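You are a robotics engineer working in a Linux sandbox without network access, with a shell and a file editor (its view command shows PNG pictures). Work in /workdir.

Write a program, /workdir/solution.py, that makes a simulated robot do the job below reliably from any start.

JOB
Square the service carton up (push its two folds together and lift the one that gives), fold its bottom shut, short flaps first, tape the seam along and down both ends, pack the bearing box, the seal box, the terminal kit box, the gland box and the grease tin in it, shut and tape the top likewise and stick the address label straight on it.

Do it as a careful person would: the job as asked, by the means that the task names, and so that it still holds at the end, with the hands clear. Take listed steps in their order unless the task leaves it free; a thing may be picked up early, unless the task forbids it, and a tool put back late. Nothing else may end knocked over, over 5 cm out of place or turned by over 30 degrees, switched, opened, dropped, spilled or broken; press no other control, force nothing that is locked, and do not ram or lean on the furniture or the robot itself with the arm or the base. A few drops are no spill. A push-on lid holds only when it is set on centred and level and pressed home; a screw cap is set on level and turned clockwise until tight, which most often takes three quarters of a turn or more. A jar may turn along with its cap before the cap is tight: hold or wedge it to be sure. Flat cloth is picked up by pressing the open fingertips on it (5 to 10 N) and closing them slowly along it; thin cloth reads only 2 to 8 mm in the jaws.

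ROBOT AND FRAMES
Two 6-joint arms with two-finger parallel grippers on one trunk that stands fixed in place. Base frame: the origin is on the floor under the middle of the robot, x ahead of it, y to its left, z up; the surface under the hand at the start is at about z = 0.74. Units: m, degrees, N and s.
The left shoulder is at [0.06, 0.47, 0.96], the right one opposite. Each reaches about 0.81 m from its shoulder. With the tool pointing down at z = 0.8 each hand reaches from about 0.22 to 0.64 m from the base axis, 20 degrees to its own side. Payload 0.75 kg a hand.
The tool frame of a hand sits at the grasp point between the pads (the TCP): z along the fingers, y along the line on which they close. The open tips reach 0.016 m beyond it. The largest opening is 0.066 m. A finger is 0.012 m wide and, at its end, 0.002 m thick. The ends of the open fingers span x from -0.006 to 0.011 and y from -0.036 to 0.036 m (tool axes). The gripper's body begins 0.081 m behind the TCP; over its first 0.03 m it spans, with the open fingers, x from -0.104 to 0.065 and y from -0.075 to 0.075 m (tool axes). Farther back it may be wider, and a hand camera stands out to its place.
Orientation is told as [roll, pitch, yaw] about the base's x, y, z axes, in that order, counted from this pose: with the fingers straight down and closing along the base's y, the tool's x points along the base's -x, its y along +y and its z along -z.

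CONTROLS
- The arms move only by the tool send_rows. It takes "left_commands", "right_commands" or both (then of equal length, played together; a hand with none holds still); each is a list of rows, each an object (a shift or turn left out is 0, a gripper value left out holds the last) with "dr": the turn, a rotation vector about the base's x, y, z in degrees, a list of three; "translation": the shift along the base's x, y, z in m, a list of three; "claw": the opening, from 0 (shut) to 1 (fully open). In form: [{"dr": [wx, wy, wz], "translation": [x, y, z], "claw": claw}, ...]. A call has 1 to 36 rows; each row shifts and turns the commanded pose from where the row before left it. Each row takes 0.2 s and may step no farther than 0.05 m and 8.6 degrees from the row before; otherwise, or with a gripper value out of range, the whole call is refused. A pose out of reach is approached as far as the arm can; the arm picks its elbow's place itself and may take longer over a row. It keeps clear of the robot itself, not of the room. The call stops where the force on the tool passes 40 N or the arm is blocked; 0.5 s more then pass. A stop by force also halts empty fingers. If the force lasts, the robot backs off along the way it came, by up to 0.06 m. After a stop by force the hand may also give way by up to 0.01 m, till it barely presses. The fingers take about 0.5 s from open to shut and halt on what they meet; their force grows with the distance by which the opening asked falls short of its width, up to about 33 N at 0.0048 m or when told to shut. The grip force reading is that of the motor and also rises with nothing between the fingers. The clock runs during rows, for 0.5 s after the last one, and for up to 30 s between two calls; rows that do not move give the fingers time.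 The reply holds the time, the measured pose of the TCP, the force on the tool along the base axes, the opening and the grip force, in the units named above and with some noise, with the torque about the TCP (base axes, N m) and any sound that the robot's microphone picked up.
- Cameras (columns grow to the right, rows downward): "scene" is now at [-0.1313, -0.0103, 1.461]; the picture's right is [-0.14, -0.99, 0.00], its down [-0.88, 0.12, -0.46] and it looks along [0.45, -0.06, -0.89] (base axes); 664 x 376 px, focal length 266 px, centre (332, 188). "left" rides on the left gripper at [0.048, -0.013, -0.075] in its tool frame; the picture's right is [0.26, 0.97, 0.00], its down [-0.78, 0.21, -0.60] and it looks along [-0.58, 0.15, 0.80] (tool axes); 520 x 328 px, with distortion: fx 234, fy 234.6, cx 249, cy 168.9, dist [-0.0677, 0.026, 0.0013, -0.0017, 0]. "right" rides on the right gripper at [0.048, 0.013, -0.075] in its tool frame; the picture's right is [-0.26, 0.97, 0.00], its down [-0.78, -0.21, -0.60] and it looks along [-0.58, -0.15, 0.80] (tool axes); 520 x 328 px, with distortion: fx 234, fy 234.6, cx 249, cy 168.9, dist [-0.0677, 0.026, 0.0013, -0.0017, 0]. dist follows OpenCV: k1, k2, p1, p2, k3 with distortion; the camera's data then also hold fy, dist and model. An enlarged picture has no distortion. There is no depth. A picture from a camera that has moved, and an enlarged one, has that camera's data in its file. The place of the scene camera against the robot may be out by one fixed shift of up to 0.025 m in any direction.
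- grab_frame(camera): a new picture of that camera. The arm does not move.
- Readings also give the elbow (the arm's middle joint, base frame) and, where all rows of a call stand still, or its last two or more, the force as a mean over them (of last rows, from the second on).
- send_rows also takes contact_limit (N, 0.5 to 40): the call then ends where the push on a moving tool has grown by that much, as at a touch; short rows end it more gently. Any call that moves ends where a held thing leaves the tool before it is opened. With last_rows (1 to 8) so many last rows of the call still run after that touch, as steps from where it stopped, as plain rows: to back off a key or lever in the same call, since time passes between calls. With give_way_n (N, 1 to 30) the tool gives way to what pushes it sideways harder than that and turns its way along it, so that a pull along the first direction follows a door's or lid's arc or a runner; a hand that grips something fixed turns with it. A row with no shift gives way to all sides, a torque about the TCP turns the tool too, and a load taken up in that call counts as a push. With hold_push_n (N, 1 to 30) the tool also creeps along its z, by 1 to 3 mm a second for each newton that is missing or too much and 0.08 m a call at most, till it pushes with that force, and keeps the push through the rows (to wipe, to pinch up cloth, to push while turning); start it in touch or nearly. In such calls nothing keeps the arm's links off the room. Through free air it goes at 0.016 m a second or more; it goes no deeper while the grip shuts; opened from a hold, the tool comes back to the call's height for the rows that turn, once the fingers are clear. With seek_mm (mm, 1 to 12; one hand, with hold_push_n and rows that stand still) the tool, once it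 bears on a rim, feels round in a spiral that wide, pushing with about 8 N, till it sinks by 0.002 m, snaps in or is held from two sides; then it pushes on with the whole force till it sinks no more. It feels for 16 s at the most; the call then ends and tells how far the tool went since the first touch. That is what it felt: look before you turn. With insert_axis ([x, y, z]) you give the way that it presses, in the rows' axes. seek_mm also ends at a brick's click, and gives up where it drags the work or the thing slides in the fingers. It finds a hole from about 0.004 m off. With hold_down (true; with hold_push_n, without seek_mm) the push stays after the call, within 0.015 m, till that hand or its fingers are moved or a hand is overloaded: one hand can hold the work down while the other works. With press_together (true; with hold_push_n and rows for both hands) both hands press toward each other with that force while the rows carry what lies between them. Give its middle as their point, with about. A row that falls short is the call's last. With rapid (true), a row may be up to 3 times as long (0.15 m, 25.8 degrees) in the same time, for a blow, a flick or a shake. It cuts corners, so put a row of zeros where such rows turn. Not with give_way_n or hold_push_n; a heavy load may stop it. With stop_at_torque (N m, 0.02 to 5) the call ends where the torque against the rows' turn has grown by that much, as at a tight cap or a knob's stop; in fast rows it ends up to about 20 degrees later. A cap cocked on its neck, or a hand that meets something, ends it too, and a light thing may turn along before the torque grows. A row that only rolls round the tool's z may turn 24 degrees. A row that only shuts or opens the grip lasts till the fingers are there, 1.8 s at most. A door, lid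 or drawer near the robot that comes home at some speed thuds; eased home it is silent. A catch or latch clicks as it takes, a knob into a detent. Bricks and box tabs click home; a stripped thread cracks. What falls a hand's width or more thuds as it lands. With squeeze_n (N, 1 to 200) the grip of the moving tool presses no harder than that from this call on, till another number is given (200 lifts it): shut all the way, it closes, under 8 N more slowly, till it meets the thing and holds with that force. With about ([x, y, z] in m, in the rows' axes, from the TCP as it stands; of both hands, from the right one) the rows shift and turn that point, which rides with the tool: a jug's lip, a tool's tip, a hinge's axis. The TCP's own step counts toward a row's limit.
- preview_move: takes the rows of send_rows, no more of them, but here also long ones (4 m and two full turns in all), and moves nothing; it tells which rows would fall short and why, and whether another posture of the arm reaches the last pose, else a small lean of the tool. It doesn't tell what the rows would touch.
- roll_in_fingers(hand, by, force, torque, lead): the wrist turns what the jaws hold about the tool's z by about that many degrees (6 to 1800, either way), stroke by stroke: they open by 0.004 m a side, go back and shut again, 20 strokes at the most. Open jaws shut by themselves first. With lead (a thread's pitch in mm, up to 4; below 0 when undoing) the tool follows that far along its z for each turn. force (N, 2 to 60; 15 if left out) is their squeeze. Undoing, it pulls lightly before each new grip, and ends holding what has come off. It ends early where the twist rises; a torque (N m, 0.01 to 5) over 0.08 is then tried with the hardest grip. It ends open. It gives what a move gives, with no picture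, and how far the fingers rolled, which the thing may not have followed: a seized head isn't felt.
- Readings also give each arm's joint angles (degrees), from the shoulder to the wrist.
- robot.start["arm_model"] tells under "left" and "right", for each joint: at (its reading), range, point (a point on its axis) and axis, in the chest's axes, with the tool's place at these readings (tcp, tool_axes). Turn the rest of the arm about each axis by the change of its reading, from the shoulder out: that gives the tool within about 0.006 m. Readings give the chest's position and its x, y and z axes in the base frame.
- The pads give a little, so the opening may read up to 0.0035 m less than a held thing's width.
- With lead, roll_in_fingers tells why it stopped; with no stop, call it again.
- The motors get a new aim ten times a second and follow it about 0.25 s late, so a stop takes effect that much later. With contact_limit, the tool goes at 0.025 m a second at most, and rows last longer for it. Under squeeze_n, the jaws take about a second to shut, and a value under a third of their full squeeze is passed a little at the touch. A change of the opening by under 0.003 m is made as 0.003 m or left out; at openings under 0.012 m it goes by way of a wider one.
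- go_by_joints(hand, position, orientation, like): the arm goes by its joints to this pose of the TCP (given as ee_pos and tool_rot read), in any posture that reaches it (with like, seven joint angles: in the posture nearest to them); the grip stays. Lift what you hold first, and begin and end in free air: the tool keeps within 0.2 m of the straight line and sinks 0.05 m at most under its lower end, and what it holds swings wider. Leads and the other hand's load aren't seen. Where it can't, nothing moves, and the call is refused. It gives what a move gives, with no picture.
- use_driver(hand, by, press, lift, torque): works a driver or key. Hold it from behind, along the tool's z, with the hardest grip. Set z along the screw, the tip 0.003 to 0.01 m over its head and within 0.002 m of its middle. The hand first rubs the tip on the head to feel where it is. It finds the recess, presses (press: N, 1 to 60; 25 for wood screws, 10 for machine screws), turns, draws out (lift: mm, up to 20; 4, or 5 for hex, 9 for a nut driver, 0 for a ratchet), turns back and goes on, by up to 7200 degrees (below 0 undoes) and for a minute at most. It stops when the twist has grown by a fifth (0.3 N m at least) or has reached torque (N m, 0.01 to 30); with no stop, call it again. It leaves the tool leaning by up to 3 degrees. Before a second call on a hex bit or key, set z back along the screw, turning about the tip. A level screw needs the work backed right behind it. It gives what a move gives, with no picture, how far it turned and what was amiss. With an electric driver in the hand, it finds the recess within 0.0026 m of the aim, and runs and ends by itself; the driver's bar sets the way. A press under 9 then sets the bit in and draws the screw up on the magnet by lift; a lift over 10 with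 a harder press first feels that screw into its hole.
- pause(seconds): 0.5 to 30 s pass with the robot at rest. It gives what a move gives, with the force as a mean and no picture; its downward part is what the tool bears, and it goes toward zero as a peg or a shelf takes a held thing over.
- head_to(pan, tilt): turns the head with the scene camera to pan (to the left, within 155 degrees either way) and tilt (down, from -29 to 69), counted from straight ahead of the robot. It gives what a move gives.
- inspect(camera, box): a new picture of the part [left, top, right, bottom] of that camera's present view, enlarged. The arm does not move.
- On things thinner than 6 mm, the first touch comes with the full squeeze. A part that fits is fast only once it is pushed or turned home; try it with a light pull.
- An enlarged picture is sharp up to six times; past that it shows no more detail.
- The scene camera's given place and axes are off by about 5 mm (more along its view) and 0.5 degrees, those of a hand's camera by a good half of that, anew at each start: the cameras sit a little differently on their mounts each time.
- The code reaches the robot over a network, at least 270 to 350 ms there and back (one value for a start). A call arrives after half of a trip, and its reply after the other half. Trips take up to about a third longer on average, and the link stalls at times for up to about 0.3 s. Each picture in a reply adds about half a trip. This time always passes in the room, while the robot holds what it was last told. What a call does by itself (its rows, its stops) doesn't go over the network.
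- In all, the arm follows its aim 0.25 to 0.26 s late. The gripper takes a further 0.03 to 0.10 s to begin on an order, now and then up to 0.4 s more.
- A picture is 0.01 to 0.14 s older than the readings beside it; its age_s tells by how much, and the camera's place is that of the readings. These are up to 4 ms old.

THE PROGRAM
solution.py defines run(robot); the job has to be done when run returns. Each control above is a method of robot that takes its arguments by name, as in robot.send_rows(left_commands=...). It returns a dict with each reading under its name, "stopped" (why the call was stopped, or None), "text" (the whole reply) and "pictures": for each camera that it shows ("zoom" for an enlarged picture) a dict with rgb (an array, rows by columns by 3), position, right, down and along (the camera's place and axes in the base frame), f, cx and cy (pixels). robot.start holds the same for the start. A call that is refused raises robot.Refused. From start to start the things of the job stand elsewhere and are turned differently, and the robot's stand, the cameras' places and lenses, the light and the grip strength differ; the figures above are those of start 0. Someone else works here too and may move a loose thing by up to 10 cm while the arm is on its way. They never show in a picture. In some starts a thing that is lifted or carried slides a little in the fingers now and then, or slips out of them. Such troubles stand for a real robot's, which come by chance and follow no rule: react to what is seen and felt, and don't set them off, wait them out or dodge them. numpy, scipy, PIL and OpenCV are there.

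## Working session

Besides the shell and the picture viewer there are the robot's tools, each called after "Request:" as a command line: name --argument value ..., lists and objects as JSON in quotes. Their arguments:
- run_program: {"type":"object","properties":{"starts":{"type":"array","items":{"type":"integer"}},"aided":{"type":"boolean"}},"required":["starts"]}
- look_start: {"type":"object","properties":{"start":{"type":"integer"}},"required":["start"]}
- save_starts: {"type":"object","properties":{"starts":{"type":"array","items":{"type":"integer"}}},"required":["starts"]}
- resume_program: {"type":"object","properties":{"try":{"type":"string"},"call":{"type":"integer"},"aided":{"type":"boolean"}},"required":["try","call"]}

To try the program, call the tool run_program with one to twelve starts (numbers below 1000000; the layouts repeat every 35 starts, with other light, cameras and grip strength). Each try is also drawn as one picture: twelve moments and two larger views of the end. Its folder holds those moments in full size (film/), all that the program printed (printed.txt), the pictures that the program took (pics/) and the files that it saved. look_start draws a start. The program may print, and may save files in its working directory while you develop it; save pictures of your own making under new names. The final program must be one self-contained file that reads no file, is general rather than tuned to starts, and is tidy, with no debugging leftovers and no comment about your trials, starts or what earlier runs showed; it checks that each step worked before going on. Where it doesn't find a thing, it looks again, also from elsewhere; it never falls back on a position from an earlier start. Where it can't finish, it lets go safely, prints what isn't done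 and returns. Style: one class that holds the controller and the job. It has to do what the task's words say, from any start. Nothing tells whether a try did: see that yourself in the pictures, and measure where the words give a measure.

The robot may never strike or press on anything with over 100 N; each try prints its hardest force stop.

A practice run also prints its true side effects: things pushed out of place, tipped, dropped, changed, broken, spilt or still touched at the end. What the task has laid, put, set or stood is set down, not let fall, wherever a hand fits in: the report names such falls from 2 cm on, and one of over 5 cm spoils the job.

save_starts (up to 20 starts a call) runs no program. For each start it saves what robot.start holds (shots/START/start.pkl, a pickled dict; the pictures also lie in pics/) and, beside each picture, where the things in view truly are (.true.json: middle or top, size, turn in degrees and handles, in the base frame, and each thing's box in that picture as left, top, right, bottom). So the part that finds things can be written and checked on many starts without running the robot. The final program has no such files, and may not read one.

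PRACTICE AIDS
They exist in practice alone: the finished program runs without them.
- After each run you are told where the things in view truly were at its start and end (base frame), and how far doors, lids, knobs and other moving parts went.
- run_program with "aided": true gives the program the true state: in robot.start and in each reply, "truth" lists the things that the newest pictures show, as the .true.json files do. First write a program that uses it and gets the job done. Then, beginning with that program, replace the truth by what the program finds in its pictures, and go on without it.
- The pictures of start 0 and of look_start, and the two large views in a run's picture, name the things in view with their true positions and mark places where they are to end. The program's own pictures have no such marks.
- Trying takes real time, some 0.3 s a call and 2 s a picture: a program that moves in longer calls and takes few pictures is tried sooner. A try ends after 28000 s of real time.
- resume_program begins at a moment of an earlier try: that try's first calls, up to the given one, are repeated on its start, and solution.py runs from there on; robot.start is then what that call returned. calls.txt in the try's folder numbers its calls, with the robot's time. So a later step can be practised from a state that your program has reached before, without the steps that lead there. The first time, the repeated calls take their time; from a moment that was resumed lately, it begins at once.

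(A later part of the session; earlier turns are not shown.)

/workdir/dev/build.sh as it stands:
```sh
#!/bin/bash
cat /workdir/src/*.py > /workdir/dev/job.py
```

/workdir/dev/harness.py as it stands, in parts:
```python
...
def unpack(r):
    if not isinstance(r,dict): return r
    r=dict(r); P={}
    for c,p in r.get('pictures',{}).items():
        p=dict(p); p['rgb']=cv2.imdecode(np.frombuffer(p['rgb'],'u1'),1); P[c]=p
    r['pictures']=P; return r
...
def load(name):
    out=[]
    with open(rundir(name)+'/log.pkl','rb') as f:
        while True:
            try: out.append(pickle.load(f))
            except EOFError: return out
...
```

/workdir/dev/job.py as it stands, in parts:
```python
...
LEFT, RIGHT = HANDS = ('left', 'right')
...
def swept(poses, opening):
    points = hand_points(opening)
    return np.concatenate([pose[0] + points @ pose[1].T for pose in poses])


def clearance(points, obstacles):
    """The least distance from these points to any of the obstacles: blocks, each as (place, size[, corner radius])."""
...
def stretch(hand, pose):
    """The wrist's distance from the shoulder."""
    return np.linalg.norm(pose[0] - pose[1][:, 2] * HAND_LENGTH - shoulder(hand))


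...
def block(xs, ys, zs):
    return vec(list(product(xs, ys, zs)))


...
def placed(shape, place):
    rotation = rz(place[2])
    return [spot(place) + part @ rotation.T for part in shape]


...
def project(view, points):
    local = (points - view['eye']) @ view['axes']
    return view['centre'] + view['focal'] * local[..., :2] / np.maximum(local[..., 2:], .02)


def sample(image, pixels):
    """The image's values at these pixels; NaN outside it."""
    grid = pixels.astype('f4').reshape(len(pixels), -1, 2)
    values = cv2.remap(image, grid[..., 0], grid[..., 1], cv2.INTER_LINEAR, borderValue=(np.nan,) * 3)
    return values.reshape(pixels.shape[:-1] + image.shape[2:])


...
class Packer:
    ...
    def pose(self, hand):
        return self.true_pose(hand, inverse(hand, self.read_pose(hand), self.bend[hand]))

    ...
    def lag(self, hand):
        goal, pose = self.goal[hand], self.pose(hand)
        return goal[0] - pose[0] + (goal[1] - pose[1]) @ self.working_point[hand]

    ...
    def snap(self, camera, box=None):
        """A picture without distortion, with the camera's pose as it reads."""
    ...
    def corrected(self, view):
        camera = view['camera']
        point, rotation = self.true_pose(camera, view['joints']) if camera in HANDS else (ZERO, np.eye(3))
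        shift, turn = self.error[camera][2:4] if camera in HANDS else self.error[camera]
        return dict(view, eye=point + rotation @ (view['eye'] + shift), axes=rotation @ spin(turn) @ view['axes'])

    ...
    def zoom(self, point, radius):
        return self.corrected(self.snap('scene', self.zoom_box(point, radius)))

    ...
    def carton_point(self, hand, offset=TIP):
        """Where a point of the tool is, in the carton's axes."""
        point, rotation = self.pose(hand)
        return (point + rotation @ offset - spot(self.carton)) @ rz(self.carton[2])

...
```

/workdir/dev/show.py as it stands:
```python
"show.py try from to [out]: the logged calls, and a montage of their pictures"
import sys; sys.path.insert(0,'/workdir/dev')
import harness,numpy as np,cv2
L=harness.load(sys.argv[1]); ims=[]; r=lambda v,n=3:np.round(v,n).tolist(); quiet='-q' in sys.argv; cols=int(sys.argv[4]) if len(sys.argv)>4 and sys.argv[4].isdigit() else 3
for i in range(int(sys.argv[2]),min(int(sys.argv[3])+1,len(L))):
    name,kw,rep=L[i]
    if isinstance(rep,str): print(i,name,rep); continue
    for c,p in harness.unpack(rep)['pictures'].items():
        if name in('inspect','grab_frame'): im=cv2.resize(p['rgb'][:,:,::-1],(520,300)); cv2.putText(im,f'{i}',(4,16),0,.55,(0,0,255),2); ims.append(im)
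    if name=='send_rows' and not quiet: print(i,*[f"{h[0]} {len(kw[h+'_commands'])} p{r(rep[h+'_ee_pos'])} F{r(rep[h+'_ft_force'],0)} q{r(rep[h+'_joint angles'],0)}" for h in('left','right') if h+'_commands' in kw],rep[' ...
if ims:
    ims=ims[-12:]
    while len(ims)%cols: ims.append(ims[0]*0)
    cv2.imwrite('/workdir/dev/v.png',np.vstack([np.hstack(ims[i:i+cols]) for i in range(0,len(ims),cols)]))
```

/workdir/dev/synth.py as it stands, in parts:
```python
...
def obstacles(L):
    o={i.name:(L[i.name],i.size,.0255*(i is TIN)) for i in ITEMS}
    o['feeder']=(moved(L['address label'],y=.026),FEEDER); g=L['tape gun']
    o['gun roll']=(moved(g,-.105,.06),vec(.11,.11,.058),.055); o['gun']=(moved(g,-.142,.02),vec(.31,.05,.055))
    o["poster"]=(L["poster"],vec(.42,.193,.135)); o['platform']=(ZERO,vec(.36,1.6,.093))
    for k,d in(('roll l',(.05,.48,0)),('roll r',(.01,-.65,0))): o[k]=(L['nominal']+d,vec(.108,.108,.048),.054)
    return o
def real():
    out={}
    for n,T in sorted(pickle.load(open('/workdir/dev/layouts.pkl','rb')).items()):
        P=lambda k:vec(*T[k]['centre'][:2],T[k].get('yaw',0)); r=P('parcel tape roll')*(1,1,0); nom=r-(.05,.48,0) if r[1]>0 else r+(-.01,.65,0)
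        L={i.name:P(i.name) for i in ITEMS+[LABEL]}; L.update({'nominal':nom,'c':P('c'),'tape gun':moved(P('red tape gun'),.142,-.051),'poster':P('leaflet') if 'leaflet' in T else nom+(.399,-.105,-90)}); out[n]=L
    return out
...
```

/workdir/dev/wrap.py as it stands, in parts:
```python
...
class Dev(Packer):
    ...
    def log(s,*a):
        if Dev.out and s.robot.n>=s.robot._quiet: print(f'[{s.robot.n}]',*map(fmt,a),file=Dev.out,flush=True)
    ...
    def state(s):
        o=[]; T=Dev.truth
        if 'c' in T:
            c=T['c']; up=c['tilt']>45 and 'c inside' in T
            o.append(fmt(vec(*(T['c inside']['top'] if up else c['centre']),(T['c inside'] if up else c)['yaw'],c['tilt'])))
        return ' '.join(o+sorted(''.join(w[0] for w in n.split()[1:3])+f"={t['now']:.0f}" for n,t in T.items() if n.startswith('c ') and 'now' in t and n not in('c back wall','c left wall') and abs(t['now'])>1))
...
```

View /workdir/dev/v.png

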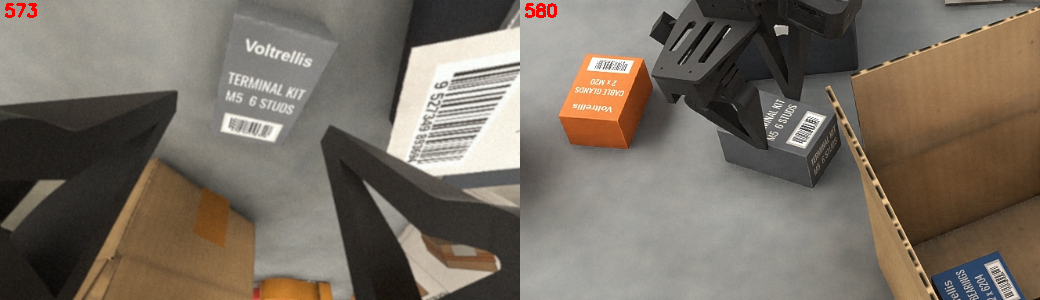

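```bash
cd /workdir; python dev/show.py 095_start3 109 117 2; cat > /tmp/a.py <<'E'
import sys; sys.path.insert(0,'/workdir/dev')
import harness,numpy as np,pickle,synth
from job import *
np.set_printoptions(precision=3,suppress=True,linewidth=200)
L=harness.load('095_start3'); ck=pickle.load(open('runs/095_start3/check.pkl','rb')); n,state,truth=pickle.loads(ck[2])
class R: start=harness.unpack(L[0][2]) if False else state['reading']
s=Packer(R); s.__dict__.update(state); lay=synth.real()[3]; O=synth.obstacles(lay)
for i in range(111,116):
    r=harness.unpack(L[i][2]); s.reading.update(r); p=s.pose(LEFT); pts=swept([p],0)
    print(i,L[i][0],p[0],p[1][:,2],{k:round(clearance(pts,[o])*1e3) for k,o in O.items() if clearance(pts,[o])<.04},r['left_ft_force'],r['left_moment'],stretch(LEFT,p), 'lowest',np.sort(pts[:,2])[[0,10,20,30]])
print(lay)
for t in harness.unpack(L[116][2]).get('truth') or []: print(t['name'],t.get('centre'),t.get('yaw'))
E
python /tmp/a.py
```

```text
109 l 5 p[0.339, 0.115, 0.756] F[6.0, 6.0, 0.0] q[54.0, 32.0, 0.0, 108.0, -13.0, 25.0, -25.0] r 5 p[0.336, -0.276, 0.821] F[0.0, -12.0, -5.0] q[25.0, 10.0, 0.0, 131.0, 31.0, 33.0, -1.0] None
110 l 5 p[0.338, 0.116, 0.756] F[6.0, 3.0, 1.0] q[54.0, 32.0, 0.0, 108.0, -12.0, 26.0, -26.0] r 5 p[0.336, -0.263, 0.848] F[-0.0, -9.0, -4.0] q[28.0, 7.0, 0.0, 128.0, 27.0, 38.0, 6.0] None
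112 l 5 p[0.338, 0.117, 0.756] F[7.0, -2.0, 3.0] q[54.0, 32.0, 0.0, 108.0, -13.0, 26.0, -25.0] r 5 p[0.336, -0.243, 0.876] F[1.0, -7.0, -2.0] q[31.0, 4.0, 0.0, 125.0, 24.0, 42.0, 14.0] None
113 l 5 p[0.337, 0.109, 0.756] F[-3.0, 11.0, 2.0] q[54.0, 33.0, 0.0, 107.0, -8.0, 27.0, -29.0] r 5 p[0.333, -0.238, 0.889] F[-1.0, -5.0, -2.0] q[32.0, 3.0, 0.0, 124.0, 22.0, 44.0, 17.0] None
114 l 5 p[0.334, 0.079, 0.757] F[-5.0, 12.0, 3.0] q[53.0, 35.0, 0.0, 104.0, 11.0, 24.0, -46.0] r 5 p[0.334, -0.255, 0.902] F[6.0, 0.0, 1.0] q[29.0, 0.0, 0.0, 124.0, 22.0, 47.0, 15.0] None
115 l 5 p[0.336, 0.058, 0.756] F[1.0, -2.0, 1.0] q[51.0, 37.0, 0.0, 103.0, 35.0, 22.0, -69.0] r 5 p[0.334, -0.266, 0.91] F[0.0, -2.0, 2.0] q[27.0, -2.0, 0.0, 124.0, 21.0, 50.0, 14.0] stopped in row 5 (left hand): the force 
117 l 5 p[0.34, 0.06, 0.758] F[-5.0, 6.0, -2.0] q[51.0, 37.0, 0.0, 103.0, 35.0, 23.0, -69.0] NoneTraceback (most recent call last):
  File "/tmp/a.py", line 10, in <module>
    print(i,L[i][0],p[0],p[1][:,2],{k:round(clearance(pts,[o])*1e3) for k,o in O.items() if clearance(pts,[o])<.04},r['left_ft_force'],r['left_moment'],stretch(LEFT,p), 'lowest',np.sort(pts[:,2])[[0,10,20,30]])
                                                                                                                    ~^^^^^^^^^^^^^^^^^
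KeyError: 'left_ft_force'
```

View /workdir/dev/v.png

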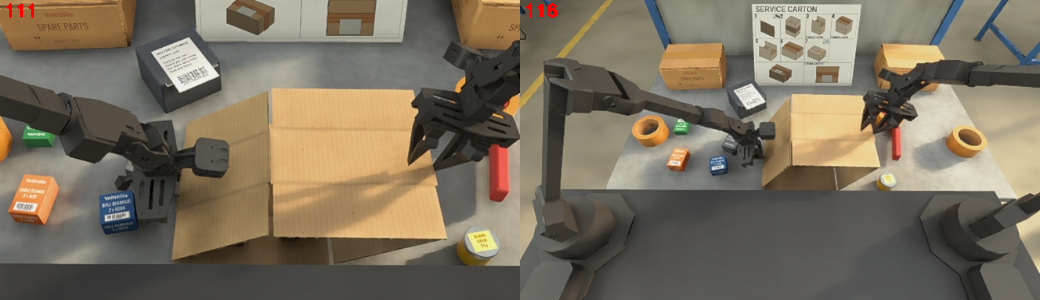

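```bash
cd /workdir; sed -i "s/r\['left_ft_force'\],r\['left_moment'\]/s.reading['left_ft_force'],s.reading['left_moment']/" /tmp/a.py; python /tmp/a.py; python - <<'E'
import sys; sys.path.insert(0,'/workdir/dev')
import harness
L=harness.load('095_start3'); print(harness.unpack(L[115][2])['text'][:1500])
E
```

```text
111 inspect [0.291 0.258 1.124] [ 0.002 -0.423 -0.906] {} [2.7, -2.5, -0.1] [0.04, -0.13, 0.08] 0.4337726403301726 lowest [1.107 1.115 1.131 1.141]
112 send_rows [0.338 0.115 0.757] [ 0.218 -0.153 -0.964] {'bearing box': 21, 'terminal kit box': 9} [7.3, -1.7, 3.0] [0.23, -0.11, -0.08] 0.4002902700291516 lowest [0.74  0.75  0.763 0.776]
113 send_rows [0.338 0.107 0.757] [ 0.19  -0.169 -0.967] {'bearing box': 28, 'terminal kit box': 15} [-3.3, 11.4, 1.8] [0.41, 0.06, -0.07] 0.4070805987338777 lowest [0.74  0.751 0.763 0.776]
114 send_rows [0.336 0.078 0.759] [ 0.125 -0.307 -0.943] {'bearing box': 23, 'terminal kit box': 26} [-4.7, 11.8, 3.4] [0.36, 0.17, -0.11] 0.4158126307486914 lowest [0.742 0.751 0.767 0.779]
115 send_rows [0.339 0.057 0.758] [ 0.063 -0.436 -0.898] {'bearing box': 29, 'terminal kit box': 14} [0.9, -1.8, 0.7] [-0.03, 0.11, 0.06] 0.42149367732299664 lowest [0.741 0.75  0.765 0.775]
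{'bearing box': array([  0.301,   0.198, -79.   ]), 'seal box': array([ 0.471,  0.362, 91.   ]), 'terminal kit box': array([ 0.399,  0.159, 70.   ]), 'gland box': array([  0.325,   0.336, -97.   ]), 'grease tin': array([  0.258,  -0.345, -90.   ]), 'address label': array([  0.568,   0.11 , -59.   ]), 'nominal': array([ 0.39 , -0.015, -0.   ]), 'c': array([  0.383,  -0.044, -78.   ]), 'tape gun': array([  0.601,  -0.506, -15.   ]), 'poster': array([  0.789,  -0.12 , -90.   ])}
service carton [0.354, -0.073, 0.744] -91.0
bearing box [0.301, 0.198, 0.757] -79.0
service carton inside None -91.0
seal box [0.471, 0.362, 0.752] 91.0
terminal kit box [0.399, 0.159, 0.758] 70.0
gland box [0.325, 0.336, 0.756] -97.0
grease tin [0.243, -0.348, 0.758] -79.0
address label [0.568, 0.11, 0.815] -59.0
service carton left wall [0.356, 0.005, 0.82] None
service carton right wall [0.351, -0.238, 0.817] None
service carton left bottom flap [0.266, 0.007, 0.821] None
service carton back wall [0.354, -0.16, 0.893] None
service carton right bottom flap [0.261, -0.236, 0.818] None
service carton back bottom flap [0.26, -0.158, 0.894] None
service carton left top flap [0.446, 0.003, 0.819] None
service carton right top flap [0.441, -0.24, 0.816] None
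t: 256.5
left_ee_pos: [0.3362, 0.0583, 0.7563]
left_tool_rot: [3.2, -25.0, -90.0]
left_ft_force: [0.9, -1.8, 0.7]
left_moment: [-0.03, 0.11, 0.06]
left_opening: 0.0
left_gripper_force: 0.1
left_joint angles: [51.1, 36.6, 0.0, 103.0, 35.4, 22.4, -69.1]
left_elbow: [0.202, 0.2941, 1.1651]
right_ee_pos: [0.334, -0.2662, 0.9103]
right_tool_rot: [18.7, -1.2, 0.3]
right_ft_force: [0.0, -2.2, 1.8]
right_moment: [-0.03, 0.3, 0.09]
right_opening: 0.0399
right_gripper_force: 0.6
right_joint angles: [27.3, -1.5, 0.0, 124.2, 21.3, 49.5, 14.0]
right_elbow: [0.1059, -0.4459, 1.2611]
left joints allow a turn about the tool's z of: [100.0, -240.0]
right joints allow a turn about the tool's z of: [160.0, -190.0]
chest position: [0.0002, -0.0002, 0.9599]
chest axes: [[1.0, 0.0, 0.0], [0.0, 1.0, 0.0001], [0.0, -0.0001, 1.0]]
head pan, tilt: [0.1, 55.1]
stops so far: 1, the hardest at 40 N
stopped in row 5 (left hand): the force on the tool passed its limit at 40 N (the readings are from after the stop); the commanded pose is now the measured one
```

```bash
cd /workdir; grep -H " open \| bench \|] plan" runs/09[45]_start*/dbg.txt | cut -c6-130; cat > /tmp/a.py <<'E'
import sys; sys.path.insert(0,'/workdir/dev')
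import harness,numpy as np,pickle,re
from job import *
np.set_printoptions(precision=3,suppress=True,linewidth=200)
for run in ('095_start0','095_start2','095_start3','095_start5','095_start7'):
    L=harness.load(run); ck=pickle.load(open(f'runs/{run}/check.pkl','rb')); n,state,truth=pickle.loads(ck[2])
    class R: start=state['reading']
    s=Packer(R); s.__dict__.update(state); a=[int(x) for x in re.findall(r'\[(\d+)\] angle 30',open(f'runs/{run}/dbg.txt').read())][-1]; o=[]
    for i in range(a+1,a+10):
        r=harness.unpack(L[i][2])
        if L[i][0]!='send_rows': continue
        s.reading.update(r); o.append('%.0f/%.0f'%(s.carton_point(LEFT)[2]*1e3,np.linalg.norm(r['left_ft_force'])))
    print(run,*o)
E
python /tmp/a.py
```

```text
094_start1/dbg.txt:[57] bench [-133m -1m 1m] [295m -2m 16m]
094_start1/dbg.txt:[237] TROUBLE the carton does not open [1620 893]
094_start10/dbg.txt:[58] bench [-133m 2m 1m] [305m -2m 1m]
094_start10/dbg.txt:[88] open 42 | lag -5 -0 -0; 0 -1 -1; | [458m -74m 742m -105 0] rw=2
094_start10/dbg.txt:[90] open 48 | lag -3 -2 2; 3 -1 -1; | [456m -74m 742m -105 0] rw=49
094_start10/dbg.txt:[92] open 54 | lag -3 -6 2; 3 -1 1; | [448m -104m 743m -105 0] rw=54
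094_start10/dbg.txt:[94] open 64 | lag -3 -5 1; 3 -0 1; | [440m -139m 744m -105 1] rw=64
094_start10/dbg.txt:[96] open 77 | lag -7 -6 0; 3 -2 1; | [436m -164m 746m -106 2] rw=77
094_start14/dbg.txt:[56] bench [-131m 2m 1m] [303m -2m 1m]
094_start14/dbg.txt:[80] open 42 | lag -3 -1 -0; 2 2 2; | [492m -53m 742m -91 0] rw=2
094_start14/dbg.txt:[82] open 48 | lag -1 -2 3; 2 3 1; | [491m -54m 742m -91 0] rw=48
094_start14/dbg.txt:[84] open 54 | lag -3 -3 -2; -0 1 0; | [493m -88m 745m -91 2] rw=55
094_start14/dbg.txt:[86] open 64 | lag -3 -4 -0; 2 1 1; | [493m -122m 746m -91 2] rw=65
094_start14/dbg.txt:[88] open 77 | lag -3 -3 -2; 2 0 0; | [493m -150m 748m -92 3] rw=79
094_start14/dbg.txt:[90] open 86 | lag -3 -2 -3; 2 -1 -0; | [492m -159m 749m -92 4] rw=89
094_start14/dbg.txt:[92] open 88 | lag -2 -1 -2; 1 1 0; | [492m -159m 749m -91 4] rw=90
094_start14/dbg.txt:[94] open 88 | lag -1 1 -1; 1 -0 0; | [492m -159m 742m -91 0] rw=87
094_start14/dbg.txt:[96] open 88 | lag 1 1 -2; 1 -1 0; | [492m -159m 742m -91 0] rw=87
094_start14/dbg.txt:[98] open 88 | lag -5 -4 -2; 1 -0 1; | [492m -159m 742m -91 0] rw=87
094_start14/dbg.txt:[100] open 88 | lag -6 -4 -2; 1 -0 -0; | [492m -159m 742m -91 0] rw=87
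094_start14/dbg.txt:[102] open 88 | lag 5 7 -2; 4 -2 1; | [488m -127m 742m -91 0] rw=100
094_start14/dbg.txt:[104] open 102 | lag 3 4 -2; 3 -1 3; | [487m -107m 742m -91 0] rw=108
094_start14/dbg.txt:[106] open 102 | lag 1 3 -3; 2 -2 4; | [487m -107m 742m -91 0] rw=108
094_start2/dbg.txt:[54] bench [-132m -2m 0m] [305m -0m 1m]
094_start2/dbg.txt:[85] open 42 | lag 1 -5 -0; 6 -5 -1; | [471m 119m 742m -105 0] rw=42
094_start2/dbg.txt:[87] open 48 | lag 0 -4 -2; 3 -3 -3; | [471m 115m 744m -105 1] rw=51
094_start2/dbg.txt:[89] open 54 | lag 2 -4 2; 3 -6 -5; | [462m 81m 743m -105 0] rw=57
094_start2/dbg.txt:[91] open 64 | lag 3 -2 2; 3 -4 -4; | [453m 46m 744m -105 1] rw=68
094_start2/dbg.txt:[93] open 77 | lag 2 -2 1; 6 -5 -2; | [445m 18m 746m -106 2] rw=81
094_start2/dbg.txt:[95] open 86 | lag 6 0 0; 5 -6 -1; | [432m -26m 747m -105 3] rw=91
094_start2/dbg.txt:[97] open 88 | lag 4 2 0; 6 -2 -0; | [433m -26m 747m -106 3] rw=92
094_start2/dbg.txt:[99] open 88 | lag 3 -2 3; 6 -2 -0; | [433m -26m 742m -106 0] rw=89
094_start2/dbg.txt:[101] open 88 | lag 2 -3 3; 6 -2 -0; | [433m -26m 742m -106 0] rw=89
094_start2/dbg.txt:[103] open 88 | lag 1 -3 1; 5 -2 -1; | [433m -26m 742m -106 0] rw=89
094_start2/dbg.txt:[105] open 88 | lag 0 -3 1; 5 -4 -1; | [433m -26m 742m -106 0] rw=90
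094_start2/dbg.txt:[107] open 88 | lag 0 -3 1; 5 -4 -1; | [433m -26m 742m -106 0] rw=90
094_start2/dbg.txt:[109] open 102 | lag 3 -2 4; 5 -1 -1; | [433m -26m 742m -106 0] rw=103
094_start2/dbg.txt:[111] open 102 | lag 3 -2 3; 5 -2 -0; | [433m -26m 742m -106 0] rw=103
094_start22/dbg.txt:[55] bench [-134m -2m 1m] [306m -1m 0m]
094_start22/dbg.txt:[81] open 42 | lag 0 -1 0; 1 -1 -2; | [472m 164m 743m -100 1] rw=43
094_start22/dbg.txt:[83] open 48 | lag -2 -4 -1; 1 -1 -1; | [473m 164m 745m -101 2] rw=50
094_start22/dbg.txt:[85] open 54 | lag -3 -5 1; 4 -6 -3; | [467m 132m 744m -102 1] rw=56
094_start22/dbg.txt:[87] open 64 | lag -1 -3 2; 5 -4 -1; | [459m 96m 746m -102 2] rw=67
094_start22/dbg.txt:[89] open 77 | lag -2 -4 2; 5 -3 0; | [454m 71m 748m -102 3] rw=79
094_start22/dbg.txt:[91] open 86 | lag 1 1 2; 6 -5 -1; | [439m -1m 748m -102 3] rw=90
094_start22/dbg.txt:[93] open 88 | lag 1 1 2; 6 -2 -0; | [439m -1m 748m -102 3] rw=91
094_start22/dbg.txt:[95] open 88 | lag 1 -2 4; 6 -3 -0; | [439m -1m 742m -102 0] rw=88
094_start22/dbg.txt:[97] open 88 | lag 0 -1 4; 6 -3 -0; | [439m -1m 742m -102 0] rw=88
094_start22/dbg.txt:[99] open 88 | lag -2 -4 2; 6 -3 -0; | [439m -1m 742m -102 0] rw=88
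094_start22/dbg.txt:[101] open 88 | lag -3 -4 2; 6 -4 -1; | [439m -1m 742m -102 0] rw=88
094_start22/dbg.txt:[103] open 88 | lag -3 -4 2; 6 -4 -1; | [439m -1m 742m -102 0] rw=89
094_start22/dbg.txt:[105] open 102 | lag -1 -3 5; 5 -3 -1; | [439m -1m 742m -102 0] rw=102
094_start22/dbg.txt:[107] open 102 | lag -1 -4 4; 5 -3 -0; | [439m -1m 742m -102 0] rw=102
094_start22/dbg.txt:[420] STEP 11 open it t 769.3
094_start3/dbg.txt:[55] bench [-134m 0m 1m] [302m -1m -1m]
094_start3/dbg.txt:[81] open 42 | lag -6 0 -0; -1 4 1; | [384m -34m 742m -79 0]
094_start3/dbg.txt:[83] open 48 | lag -5 -2 2; -1 4 0; | [384m -34m 742m -79 0]
094_start3/dbg.txt:[85] open 54 | lag -3 -2 2; -1 1 -2; | [391m -68m 743m -79 1]
094_start3/dbg.txt:[87] open 64 | lag -0 -3 2; 1 1 -0; | [395m -100m 744m -79 1] rw=65
094_start3/dbg.txt:[89] open 77 | lag -2 -4 1; 2 0 -1; | [402m -127m 747m -79 2] rw=79
094_start3/dbg.txt:[91] open 86 | lag -1 -2 1; 3 -0 -1; | [402m -137m 747m -79 3] rw=88
094_start3/dbg.txt:[93] open 88 | lag -1 -2 1; 2 1 -0; | [402m -137m 747m -79 3] rw=90
094_start3/dbg.txt:[95] open 88 | lag 1 -1 2; 2 1 -0; | [402m -137m 742m -79 0] rw=87
094_start3/dbg.txt:[97] open 88 | lag 2 -2 5; 2 1 -1; | [402m -137m 742m -79 0] rw=87
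094_start3/dbg.txt:[99] open 88 | lag -1 -5 3; 1 1 -0; | [402m -137m 742m -79 0] rw=87
094_start3/dbg.txt:[101] open 88 | lag -2 -4 3; 0 2 -1; | [403m -137m 742m -79 0] rw=87
094_start3/dbg.txt:[103] open 88 | lag 1 2 0; 4 -2 1; | [392m -103m 742m -79 0] rw=100
094_start3/dbg.txt:[105] open 102 | lag 0 1 -0; 3 -0 1; | [386m -80m 742m -78 0] rw=106
094_start3/dbg.txt:[107] open 102 | lag -1 -1 0; 3 -3 2; | [387m -80m 742m -78 0] rw=106
094_start4/dbg.txt:[55] bench [-133m 0m 1m] [306m -1m 1m]
094_start4/dbg.txt:[81] open 42 | lag -1 3 -0; -1 1 -2; | [405m 23m 742m -98 0] lt=2 rw=2
094_start4/dbg.txt:[83] open 48 | lag -0 -0 2; -0 0 -2; | [404m 23m 742m -99 0] lt=2 rw=47
094_start4/dbg.txt:[85] open 54 | lag -1 -3 2; 1 -4 -2; | [400m -8m 742m -99 0] lt=2 rw=55
094_start4/dbg.txt:[87] open 64 | lag 1 -2 1; 2 -1 -1; | [394m -43m 744m -99 1] lt=2 rw=65
094_start4/dbg.txt:[89] open 77 | lag 0 -2 1; 1 -1 -0; | [391m -71m 746m -99 2] lt=2 rw=78
094_start4/dbg.txt:[91] open 86 | lag 0 -1 1; 2 -2 -1; | [389m -80m 746m -99 2] lt=2 rw=88
094_start4/dbg.txt:[93] open 88 | lag 0 -1 1; 2 -1 -1; | [389m -80m 747m -99 2] lt=2 rw=89
094_start4/dbg.txt:[95] open 88 | lag 2 -1 3; 1 -1 -1; | [389m -80m 742m -99 0] lt=2 rw=87
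094_start4/dbg.txt:[97] open 88 | lag 2 -1 3; 2 -1 -1; | [389m -79m 742m -99 0] lt=2 rw=87
094_start4/dbg.txt:[99] open 88 | lag -2 -3 0; 1 -1 -1; | [389m -79m 742m -99 0] lt=2 rw=87
094_start4/dbg.txt:[101] open 88 | lag -2 -3 0; 2 -2 -1; | [389m -80m 742m -99 0] lt=2 rw=87
094_start4/dbg.txt:[103] open 88 | lag 3 1 2; 2 -1 -1; | [393m -40m 742m -99 0] lt=1 rw=89
094_start4/dbg.txt:[105] open 102 | lag 3 2 2; 2 -1 -1; | [393m -39m 742m -99 0] lt=1 rw=104
094_start4/dbg.txt:[107] open 102 | lag 3 1 2; 2 -1 -0; | [393m -39m 742m -99 0] lt=1 rw=104
094_start5/dbg.txt:[55] bench [-131m 0m 1m] [300m -1m 2m]
094_start5/dbg.txt:[79] open 42 | lag -3 -1 -0; 3 1 0; | [438m -41m 742m -91 0]
094_start5/dbg.txt:[81] open 48 | lag -2 -3 2; 2 2 1; | [438m -42m 742m -91 0]
094_start5/dbg.txt:[83] open 54 | lag -2 -2 -3; 1 -1 -0; | [438m -78m 746m -91 2] rw=57
094_start5/dbg.txt:[85] open 64 | lag -0 -1 -2; 3 -1 0; | [437m -113m 747m -91 2] rw=68
094_start5/dbg.txt:[87] open 77 | lag -1 -0 -2; 3 0 1; | [437m -141m 748m -91 3] rw=80
094_start5/dbg.txt:[89] open 86 | lag 1 0 -2; 2 -0 1; | [436m -150m 749m -91 3] rw=90
094_start5/dbg.txt:[91] open 88 | lag 1 -0 -1; 2 -0 2; | [436m -150m 748m -91 3] rw=91
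094_start5/dbg.txt:[93] open 88 | lag 0 1 -0; 2 -1 2; | [436m -150m 742m -91 0] rw=88
094_start5/dbg.txt:[95] open 88 | lag 2 -0 0; 2 -1 2; | [436m -150m 742m -91 0] rw=88
094_start5/dbg.txt:[97] open 88 | lag -3 -4 -1; 2 -1 2; | [436m -150m 742m -91 0] rw=88
094_start5/dbg.txt:[99] open 88 | lag -3 -3 -1; 1 -1 1; | [436m -150m 742m -90 0] rw=88
094_start5/dbg.txt:[101] open 88 | lag 4 4 -2; 4 -2 2; | [434m -100m 742m -91 0] rw=95
094_start5/dbg.txt:[103] open 102 | lag 1 2 -1; 3 1 2; | [435m -89m 742m -91 0] rw=105
094_start5/dbg.txt:[105] open 102 | lag 0 1 -2; 2 0 3; | [435m -89m 742m -91 0] rw=105
094_start5/dbg.txt:[412] STEP 11 open it t 746.2
094_start7/dbg.txt:[56] bench [-133m 0m 1m] [296m -2m 12m]
094_start7/dbg.txt:[239] TROUBLE the carton does not open [1620 893]
095_start0/dbg.txt:[69] plan -36m 66m bearing box:8m
095_start0/dbg.txt:[88] bench [-129m -36m 3m] [302m -38m 2m]
095_start0/dbg.txt:[111] open 64 | lag -1 -1 -1; 2 0 -1; | [365m -54m 746m -89 2] rw=2
095_start0/dbg.txt:[114] open 86 | lag 2 3 -4; 4 -2 -1; | [363m -85m 749m -89 4] rw=91
095_start0/dbg.txt:[122] open 102 | lag 2 3 -1; 4 1 2; | [364m -49m 742m -90 0] rw=105
095_start0/dbg.txt:[124] open 102 | lag 1 1 -1; 5 -1 3; | [364m -49m 742m -90 0] rw=106
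095_start2/dbg.txt:[50] plan 36m 145m grease tin:15m tape gun:17m
095_start2/dbg.txt:[84] plan 0 145m seal box:20m grease tin:19m
095_start2/dbg.txt:[104] bench [-130m -1m 1m] [301m 0m 1m]
095_start2/dbg.txt:[134] open 64 | lag 2 -4 2; 2 -5 -4; | [449m 32m 744m -105 1] rw=67
095_start2/dbg.txt:[137] open 86 | lag 4 1 1; 5 -7 -2; | [431m -32m 747m -105 3] rw=91
095_start2/dbg.txt:[145] open 102 | lag 3 -2 4; 4 -3 -1; | [431m -33m 742m -105 0] rw=104
095_start2/dbg.txt:[147] open 102 | lag 3 -3 4; 4 -3 0; | [430m -33m 742m -105 0] rw=104
095_start3/dbg.txt:[69] plan -18m 57m terminal kit box:11m address label:19m tape gun:9m
095_start3/dbg.txt:[89] bench [-130m -21m 1m] [301m -21m -0m]
095_start5/dbg.txt:[51] plan -36m 20m bearing box:14m grease tin:15m
095_start5/dbg.txt:[81] plan -36m 20m grease tin:15m
095_start5/dbg.txt:[100] bench [-130m -36m 1m] [301m -37m 0m]
095_start5/dbg.txt:[129] open 64 | lag -2 -4 0; 2 0 -0; | [439m -116m 746m -91 2] rw=66
095_start5/dbg.txt:[132] open 86 | lag 1 1 -1; 2 -4 -1; | [437m -146m 748m -91 3] rw=91
095_start5/dbg.txt:[140] open 102 | lag 3 3 0; 5 0 2; | [437m -73m 742m -94 0] rw=108
095_start5/dbg.txt:[142] open 102 | lag 3 1 -0; 5 -1 4; | [437m -73m 742m -94 0] rw=108
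095_start7/dbg.txt:[70] plan 18m 53m terminal kit box:14m gland box:13m
095_start7/dbg.txt:[90] bench [-131m 17m 0m] [301m 19m 1m]
095_start7/dbg.txt:[116] open 64 | lag -2 -3 4; 2 -1 -1; | [384m -60m 744m -92 1] rw=66
095_start7/dbg.txt:[119] open 86 | lag 2 2 1; 3 -3 -0; | [381m -91m 747m -91 3] rw=90
095_start7/dbg.txt:[127] open 102 | lag 2 2 2; 5 -1 2; | [381m -42m 742m -91 0] rw=105
095_start7/dbg.txt:[129] open 102 | lag 1 1 2; 5 -3 3; | [381m -42m 742m -91 0] rw=106
095_start0 3/4 5/9 8/14 11/12 14/4 16/3 16/2
095_start2 1/9 2/13 3/11 6/12 9/3 10/3 10/2
095_start3 1/8 2/12 4/13 4/2 5/8 34/14 238/7 376/10
095_start5 1/7 4/15 6/16 8/14 10/3 12/2 11/5
095_start7 1/10 1/13 2/14 4/12 8/3 10/3 9/3
```

```bash
cd /workdir; cat > dev/x1.py <<'E'

def _st(s,slide):
    for st in [(42,5),(48,4,.01,10,.003),(54,4,.04,18,.004)]: yield st
    for k in np.linspace(0,1,7)[1:]:
        yield (54+10*k,4-k,.04+.04*k,18+13*k,.004+.003*k)
        s.log('F',s.reading['left_ft_force'],s.reading['left_moment'],s.carton_point(LEFT),s.lag(LEFT))
    s.snap('left'); s.snap('right'); s.zoom(s.pose(LEFT)[0],.12)
    raise SystemExit
Dev.squaring_stages=_st
_run=None
E
python dev/go.py 095_start3 2 114 -x dev/x1.py 2>&1 | tail -3
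```

```text
resume 095_start3 114
```

Request:
resume_program --try "095_start3" --call 114 --aided true

```text
start 3: the program ran to its end; ended at 268 s after 10 calls; force stops 0; side effects: sp carton right is still touched; sp carton back is still touched; sp carton left is still touched; picture: runs/096_start3/film.png
truly, at the start (base frame, m): service carton middle [0.383, -0.044, 0.742], turned -78.0 degrees; bearing box middle [0.301, 0.198, 0.757], turned -79.0 degrees; service carton inside top [0.34, -0.054, 0.828], turned -78.0 degrees; seal box middle [0.471, 0.362, 0.752], turned 91.0 degrees; terminal kit box middle [0.399, 0.159, 0.758], turned 70.0 degrees; gland box middle [0.325, 0.336, 0.756], turned -97.0 degrees; grease tin middle [0.258, -0.345, 0.758], turned -90.0 degrees; address label middle [0.568, 0.11, 0.815], turned -59.0 degrees; service carton front bottom flap middle [0.292, -0.064, 0.742], turned to 0.0 degrees (shut 90.0, open 0.0); service carton left bottom flap middle [0.288, -0.029, 0.749], turned to 0.0 degrees (shut 90.0, open 0.0); service carton left wall middle [0.376, -0.01, 0.749], turned to 2.0 degrees (shut 90.0, open 0.0); service carton back bottom flap middle [0.328, -0.23, 0.752], turned to 0.0 degrees (shut 90.0, open 0.0); service carton back wall middle [0.42, -0.21, 0.752], turned to 178.0 degrees (shut 90.0, open 0.0); service carton front top flap middle [0.475, -0.024, 0.742], turned to 0.0 degrees (shut 90.0, open 0.0); service carton left top flap middle [0.463, 0.009, 0.749], turned to 0.0 degrees (shut 90.0, open 0.0); service carton back top flap middle [0.511, -0.19, 0.752], turned to 0.0 degrees (shut 90.0, open 0.0)
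truly, at the end (base frame, m): service carton middle [0.353, -0.09, 0.744], turned -91.0 degrees; bearing box middle [0.301, 0.198, 0.757], turned -79.0 degrees; seal box middle [0.471, 0.362, 0.752], turned 91.0 degrees; terminal kit box middle [0.399, 0.159, 0.758], turned 70.0 degrees; gland box middle [0.325, 0.336, 0.756], turned -97.0 degrees; grease tin middle [0.243, -0.348, 0.758], turned -79.0 degrees; address label middle [0.568, 0.11, 0.815], turned -59.0 degrees; service carton left wall middle [0.354, -0.005, 0.825], turned to 65.0 degrees (shut 90.0, open 0.0); service carton right wall middle [0.351, -0.249, 0.819], turned to 65.0 degrees (shut 90.0, open 0.0); service carton left bottom flap middle [0.264, -0.004, 0.825], turned to 0.0 degrees (shut 90.0, open 0.0); service carton back wall middle [0.352, -0.164, 0.9], turned to 115.0 degrees (shut 90.0, open 0.0); service carton right bottom flap middle [0.261, -0.247, 0.819], turned to 0.0 degrees (shut 90.0, open 0.0); service carton back bottom flap middle [0.258, -0.163, 0.9], turned to -0.0 degrees (shut 90.0, open 0.0); service carton left top flap middle [0.444, -0.007, 0.825], turned to 0.0 degrees (shut 90.0, open 0.0); service carton right top flap middle [0.44, -0.25, 0.819], turned to -0.0 degrees (shut 90.0, open 0.0); service carton front bottom flap middle [0.259, -0.089, 0.744], turned to 0.1 degrees (shut 90.0, open 0.0)
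truly, parts that move: service carton front bottom flap turns from 90 (shut) to 0 (open) degrees: 0 at the start, 0 to 0.1 on the way, 0.1 at the end; service carton left bottom flap turns from 90 (shut) to 0 (open) degrees: 0 at the start, 0 to 0 on the way, 0 at the end; service carton left wall turns from 90 (shut) to 0 (open) degrees: 2 at the start, 2 to 65 on the way, 65 at the end; service carton back bottom flap turns from 90 (shut) to 0 (open) degrees: 0 at the start, 0 to 0 on the way, -0 at the end; service carton back wall turns from 90 (shut) to 0 (open) degrees: 178 at the start, 115 to 178 on the way, 115 at the end; service carton front top flap turns from 90 (shut) to 0 (open) degrees: 0 at the start, 0 to 0 on the way, 0 at the end; service carton left top flap turns from 90 (shut) to 0 (open) degrees: 0 at the start, 0 to 0 on the way, 0 at the end; service carton back top flap turns from 90 (shut) to 0 (open) degrees: 0 at the start, 0 to 0 on the way, 0 at the end
```

```bash
cd /workdir; cat runs/096_start3/dbg.txt | cut -c1-160; python dev/show.py 096_start3 121 130 3 -q
```

```text
[115] F [-5 14.1 5.3] [280m 140m -140m] [-91m -16m 3m] [-2m -5m 2m]
[116] F [-5.9 12.9 3.7] [150m -30m -130m] [-84m -16m 3m] [-2m -5m 3m]
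[117] F [-6.3 13.3 4] [180m 20m -180m] [-77m -15m 4m] [-2m -5m 3m]
[118] F [-6.1 11.9 3.4] [-10m -370m 40m] [-70m -15m 4m] [-3m -4m 3m]
[119] F [-4.6 12.1 3.4] [50m -300m 20m] [-64m -15m 4m] [-2m -4m 3m]
[121] open 64 | lag -1 -4 4; 4 0 -1; | [352m -89m 744m -91 1] rw=55
[121] F [-6.6 11.7 5.2] [120m -210m 20m] [-56m -17m 4m] [-1m -4m 4m]
```

View /workdir/dev/v.png

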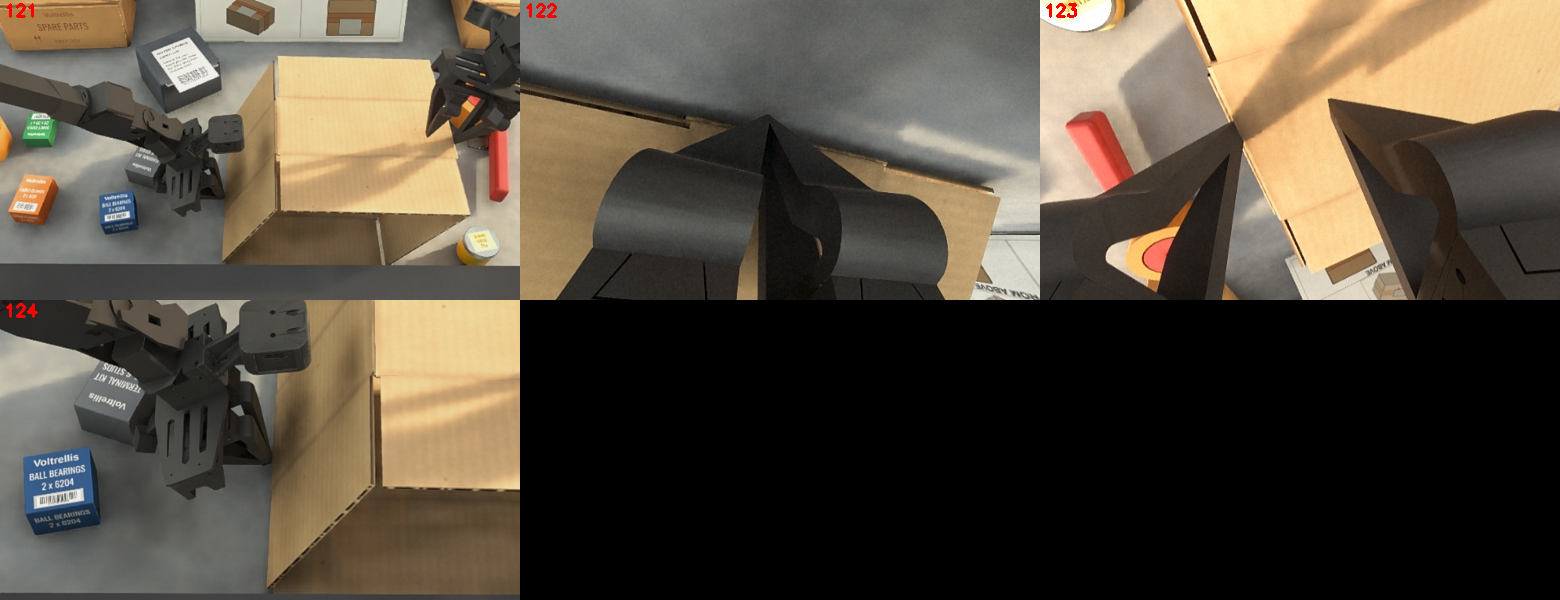

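```bash
cd /workdir; for r in 095_start0 095_start2 095_start7; do grep -E "heard|STEP (10|11|26|27)|\] edge|\] away|\] side" runs/$r/dbg.txt | awk '{ if ($2=="heard") printf "%s%s ", $1, substr($0, index($0,$3), 12); else printf "%s%s ", $1, $2=="STEP"?$3:toupper($2) } END {print "\n"}' | cut -c1-1100; done; ls runs/095_start0/film
```

```text
[267]10 [274]EDGE [292]rip [294]rip [302]EDGE [306]rip [309]rip [311]rip [316]SIDE [318]rip [320]rip [322]rip [324]rip, rip [327]rip [329]rip [336]EDGE [337]rip [344]rip [347]rip [355]snap [364]AWAY [368]11 [793]26 [800]EDGE [801]rip [811]snap, rip [813]rip [819]rip [825]rip [830]EDGE [834]rip [836]rip [839]rip [844]SIDE [846]rip [848]rip [851]rip, rip [854]rip [857]rip [859]rip [866]EDGE [870]rip [876]rip [878]rip [880]snap, rip [885]snap [894]AWAY [898]27 

[293]10 [300]EDGE [314]rip [316]rip [322]rip [327]EDGE [331]rip [334]rip [337]rip [342]SIDE [344]rip, rip [347]rip [349]rip, rip [352]rip [354]rip [356]rip [363]EDGE [367]rip [371]rip [376]rip [385]snap [392]AWAY [396]11 [829]26 [836]EDGE [837]rip [849]rip [851]rip [865]EDGE [866]rip [869]rip [872]rip [875]rip [880]SIDE [882]rip [885]rip [887]rip, rip [889]rip [892]rip [894]rip [901]EDGE [904]rip [909]rip [915]rip [920]snap [930]AWAY [934]27 

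[279]10 [286]EDGE [306]rip [311]rip [319]EDGE [323]rip [325]rip [327]rip [333]SIDE [335]rip [337]rip [339]rip, rip [341]rip [343]rip [346]rip [353]EDGE [383]AWAY [384]snap [387]11 [832]26 [839]EDGE [840]rip [859]rip [864]rip [872]EDGE [876]rip [877]rip [879]rip [882]rip [887]SIDE [889]rip [892]rip [893]rip [895]rip [898]rip [900]rip [902]rip [910]EDGE [929]snap [937]AWAY [941]27 

00_0s.png
01_53s.png
02_111s.png
03_200s.png
04_302s.png
05_486s.png
06_693s.png
07_826s.png
08_1019s.png
09_1300s.png
10_1555s.png
11_1818s.png
```

View /workdir/runs/095_start0/film.png

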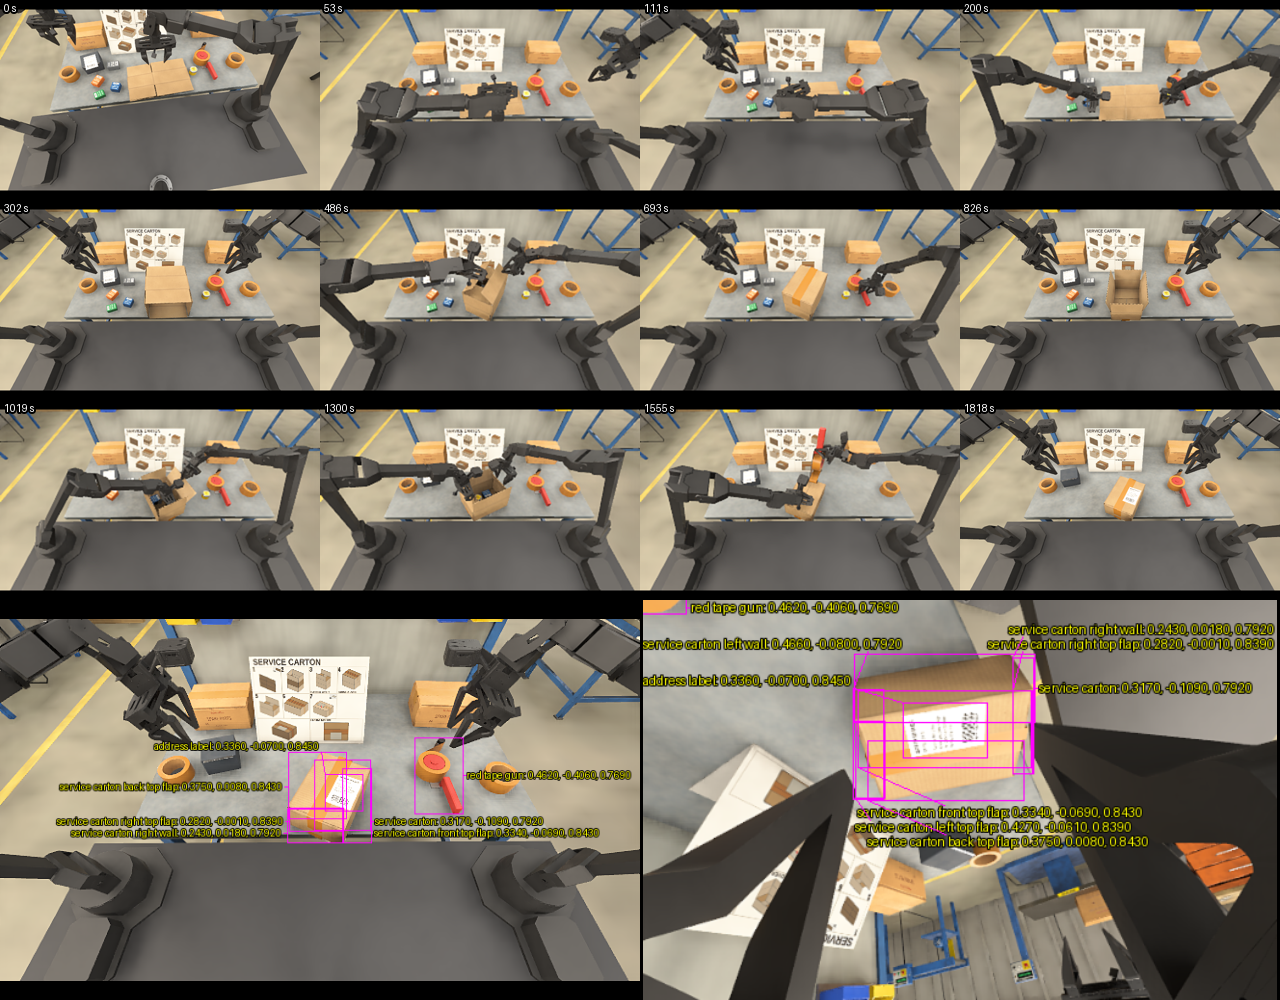

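```bash
cd /workdir; cat > dev/tapes.py <<'E'
"tapes.py run...: top and end walls after each taping, rectified"
import sys; sys.path.insert(0,'/workdir/dev')
import harness,pickle,glob,os
from job import *
def viewat(s,L,i):
    class R:
        Refused=KeyError
        def inspect(_,**k): return harness.unpack(L[i][2])
        grab_frame=inspect
    s.robot=R(); return s.corrected(s.snap(L[i][1]['camera'],L[i][1].get('box')))
def patch(s,v,us,ws,hs):
    p=placed([block(us,ws,np.array(hs)+s.rim)],s.carton)[0].reshape(-1,len(ws),3) if len(hs)==1 else placed([block(us,ws,np.array(hs)+s.rim)],s.carton)[0].reshape(len(ws),len(hs),3).transpose(1,0,2)
    im=np.nan_to_num(sample(v['rgb'],project(v,p))); return np.clip(im*min(2,170/max(np.median(im[...,0]),1)),0,255)
W=np.arange(.05,-.0499,-.001); cols=[]
for d in [d for a in sys.argv[1:] for d in sorted(glob.glob(f'runs/{a}*'),key=lambda d:int(d.split('start')[1]))]:
    L=harness.load(os.path.basename(d)); ck=pickle.load(open(d+'/check.pkl','rb'))
    for k in (11,27):
        if k not in ck: continue
        n,state,_=pickle.loads(ck[k])
        class R0: start=state['reading']
        s=Packer(R0); s.__dict__.update(state); i=max(j for j in range(n+1) if L[j][0]=='inspect'); v=viewat(s,L,i)
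        im=np.vstack([patch(s,v,np.arange(.13,-.125,-.002),W,[0]),np.zeros((2,len(W),3)),patch(s,v,[-.124],W,np.arange(0,-.08,-.001))]).astype('u1')[:,:,::-1].copy()
        cv2.putText(im,d.split('start')[1]+'bt'[k>11],(2,12),0,.45,(255,0,0),1); cols+=[im,im[:,:4]*0]
cv2.imwrite('dev/v.png',cv2.resize(np.hstack(cols),None,fx=1.5,fy=1.5))
E
dev/build.sh; python dev/tapes.py 095
```

```text
(no output)
```

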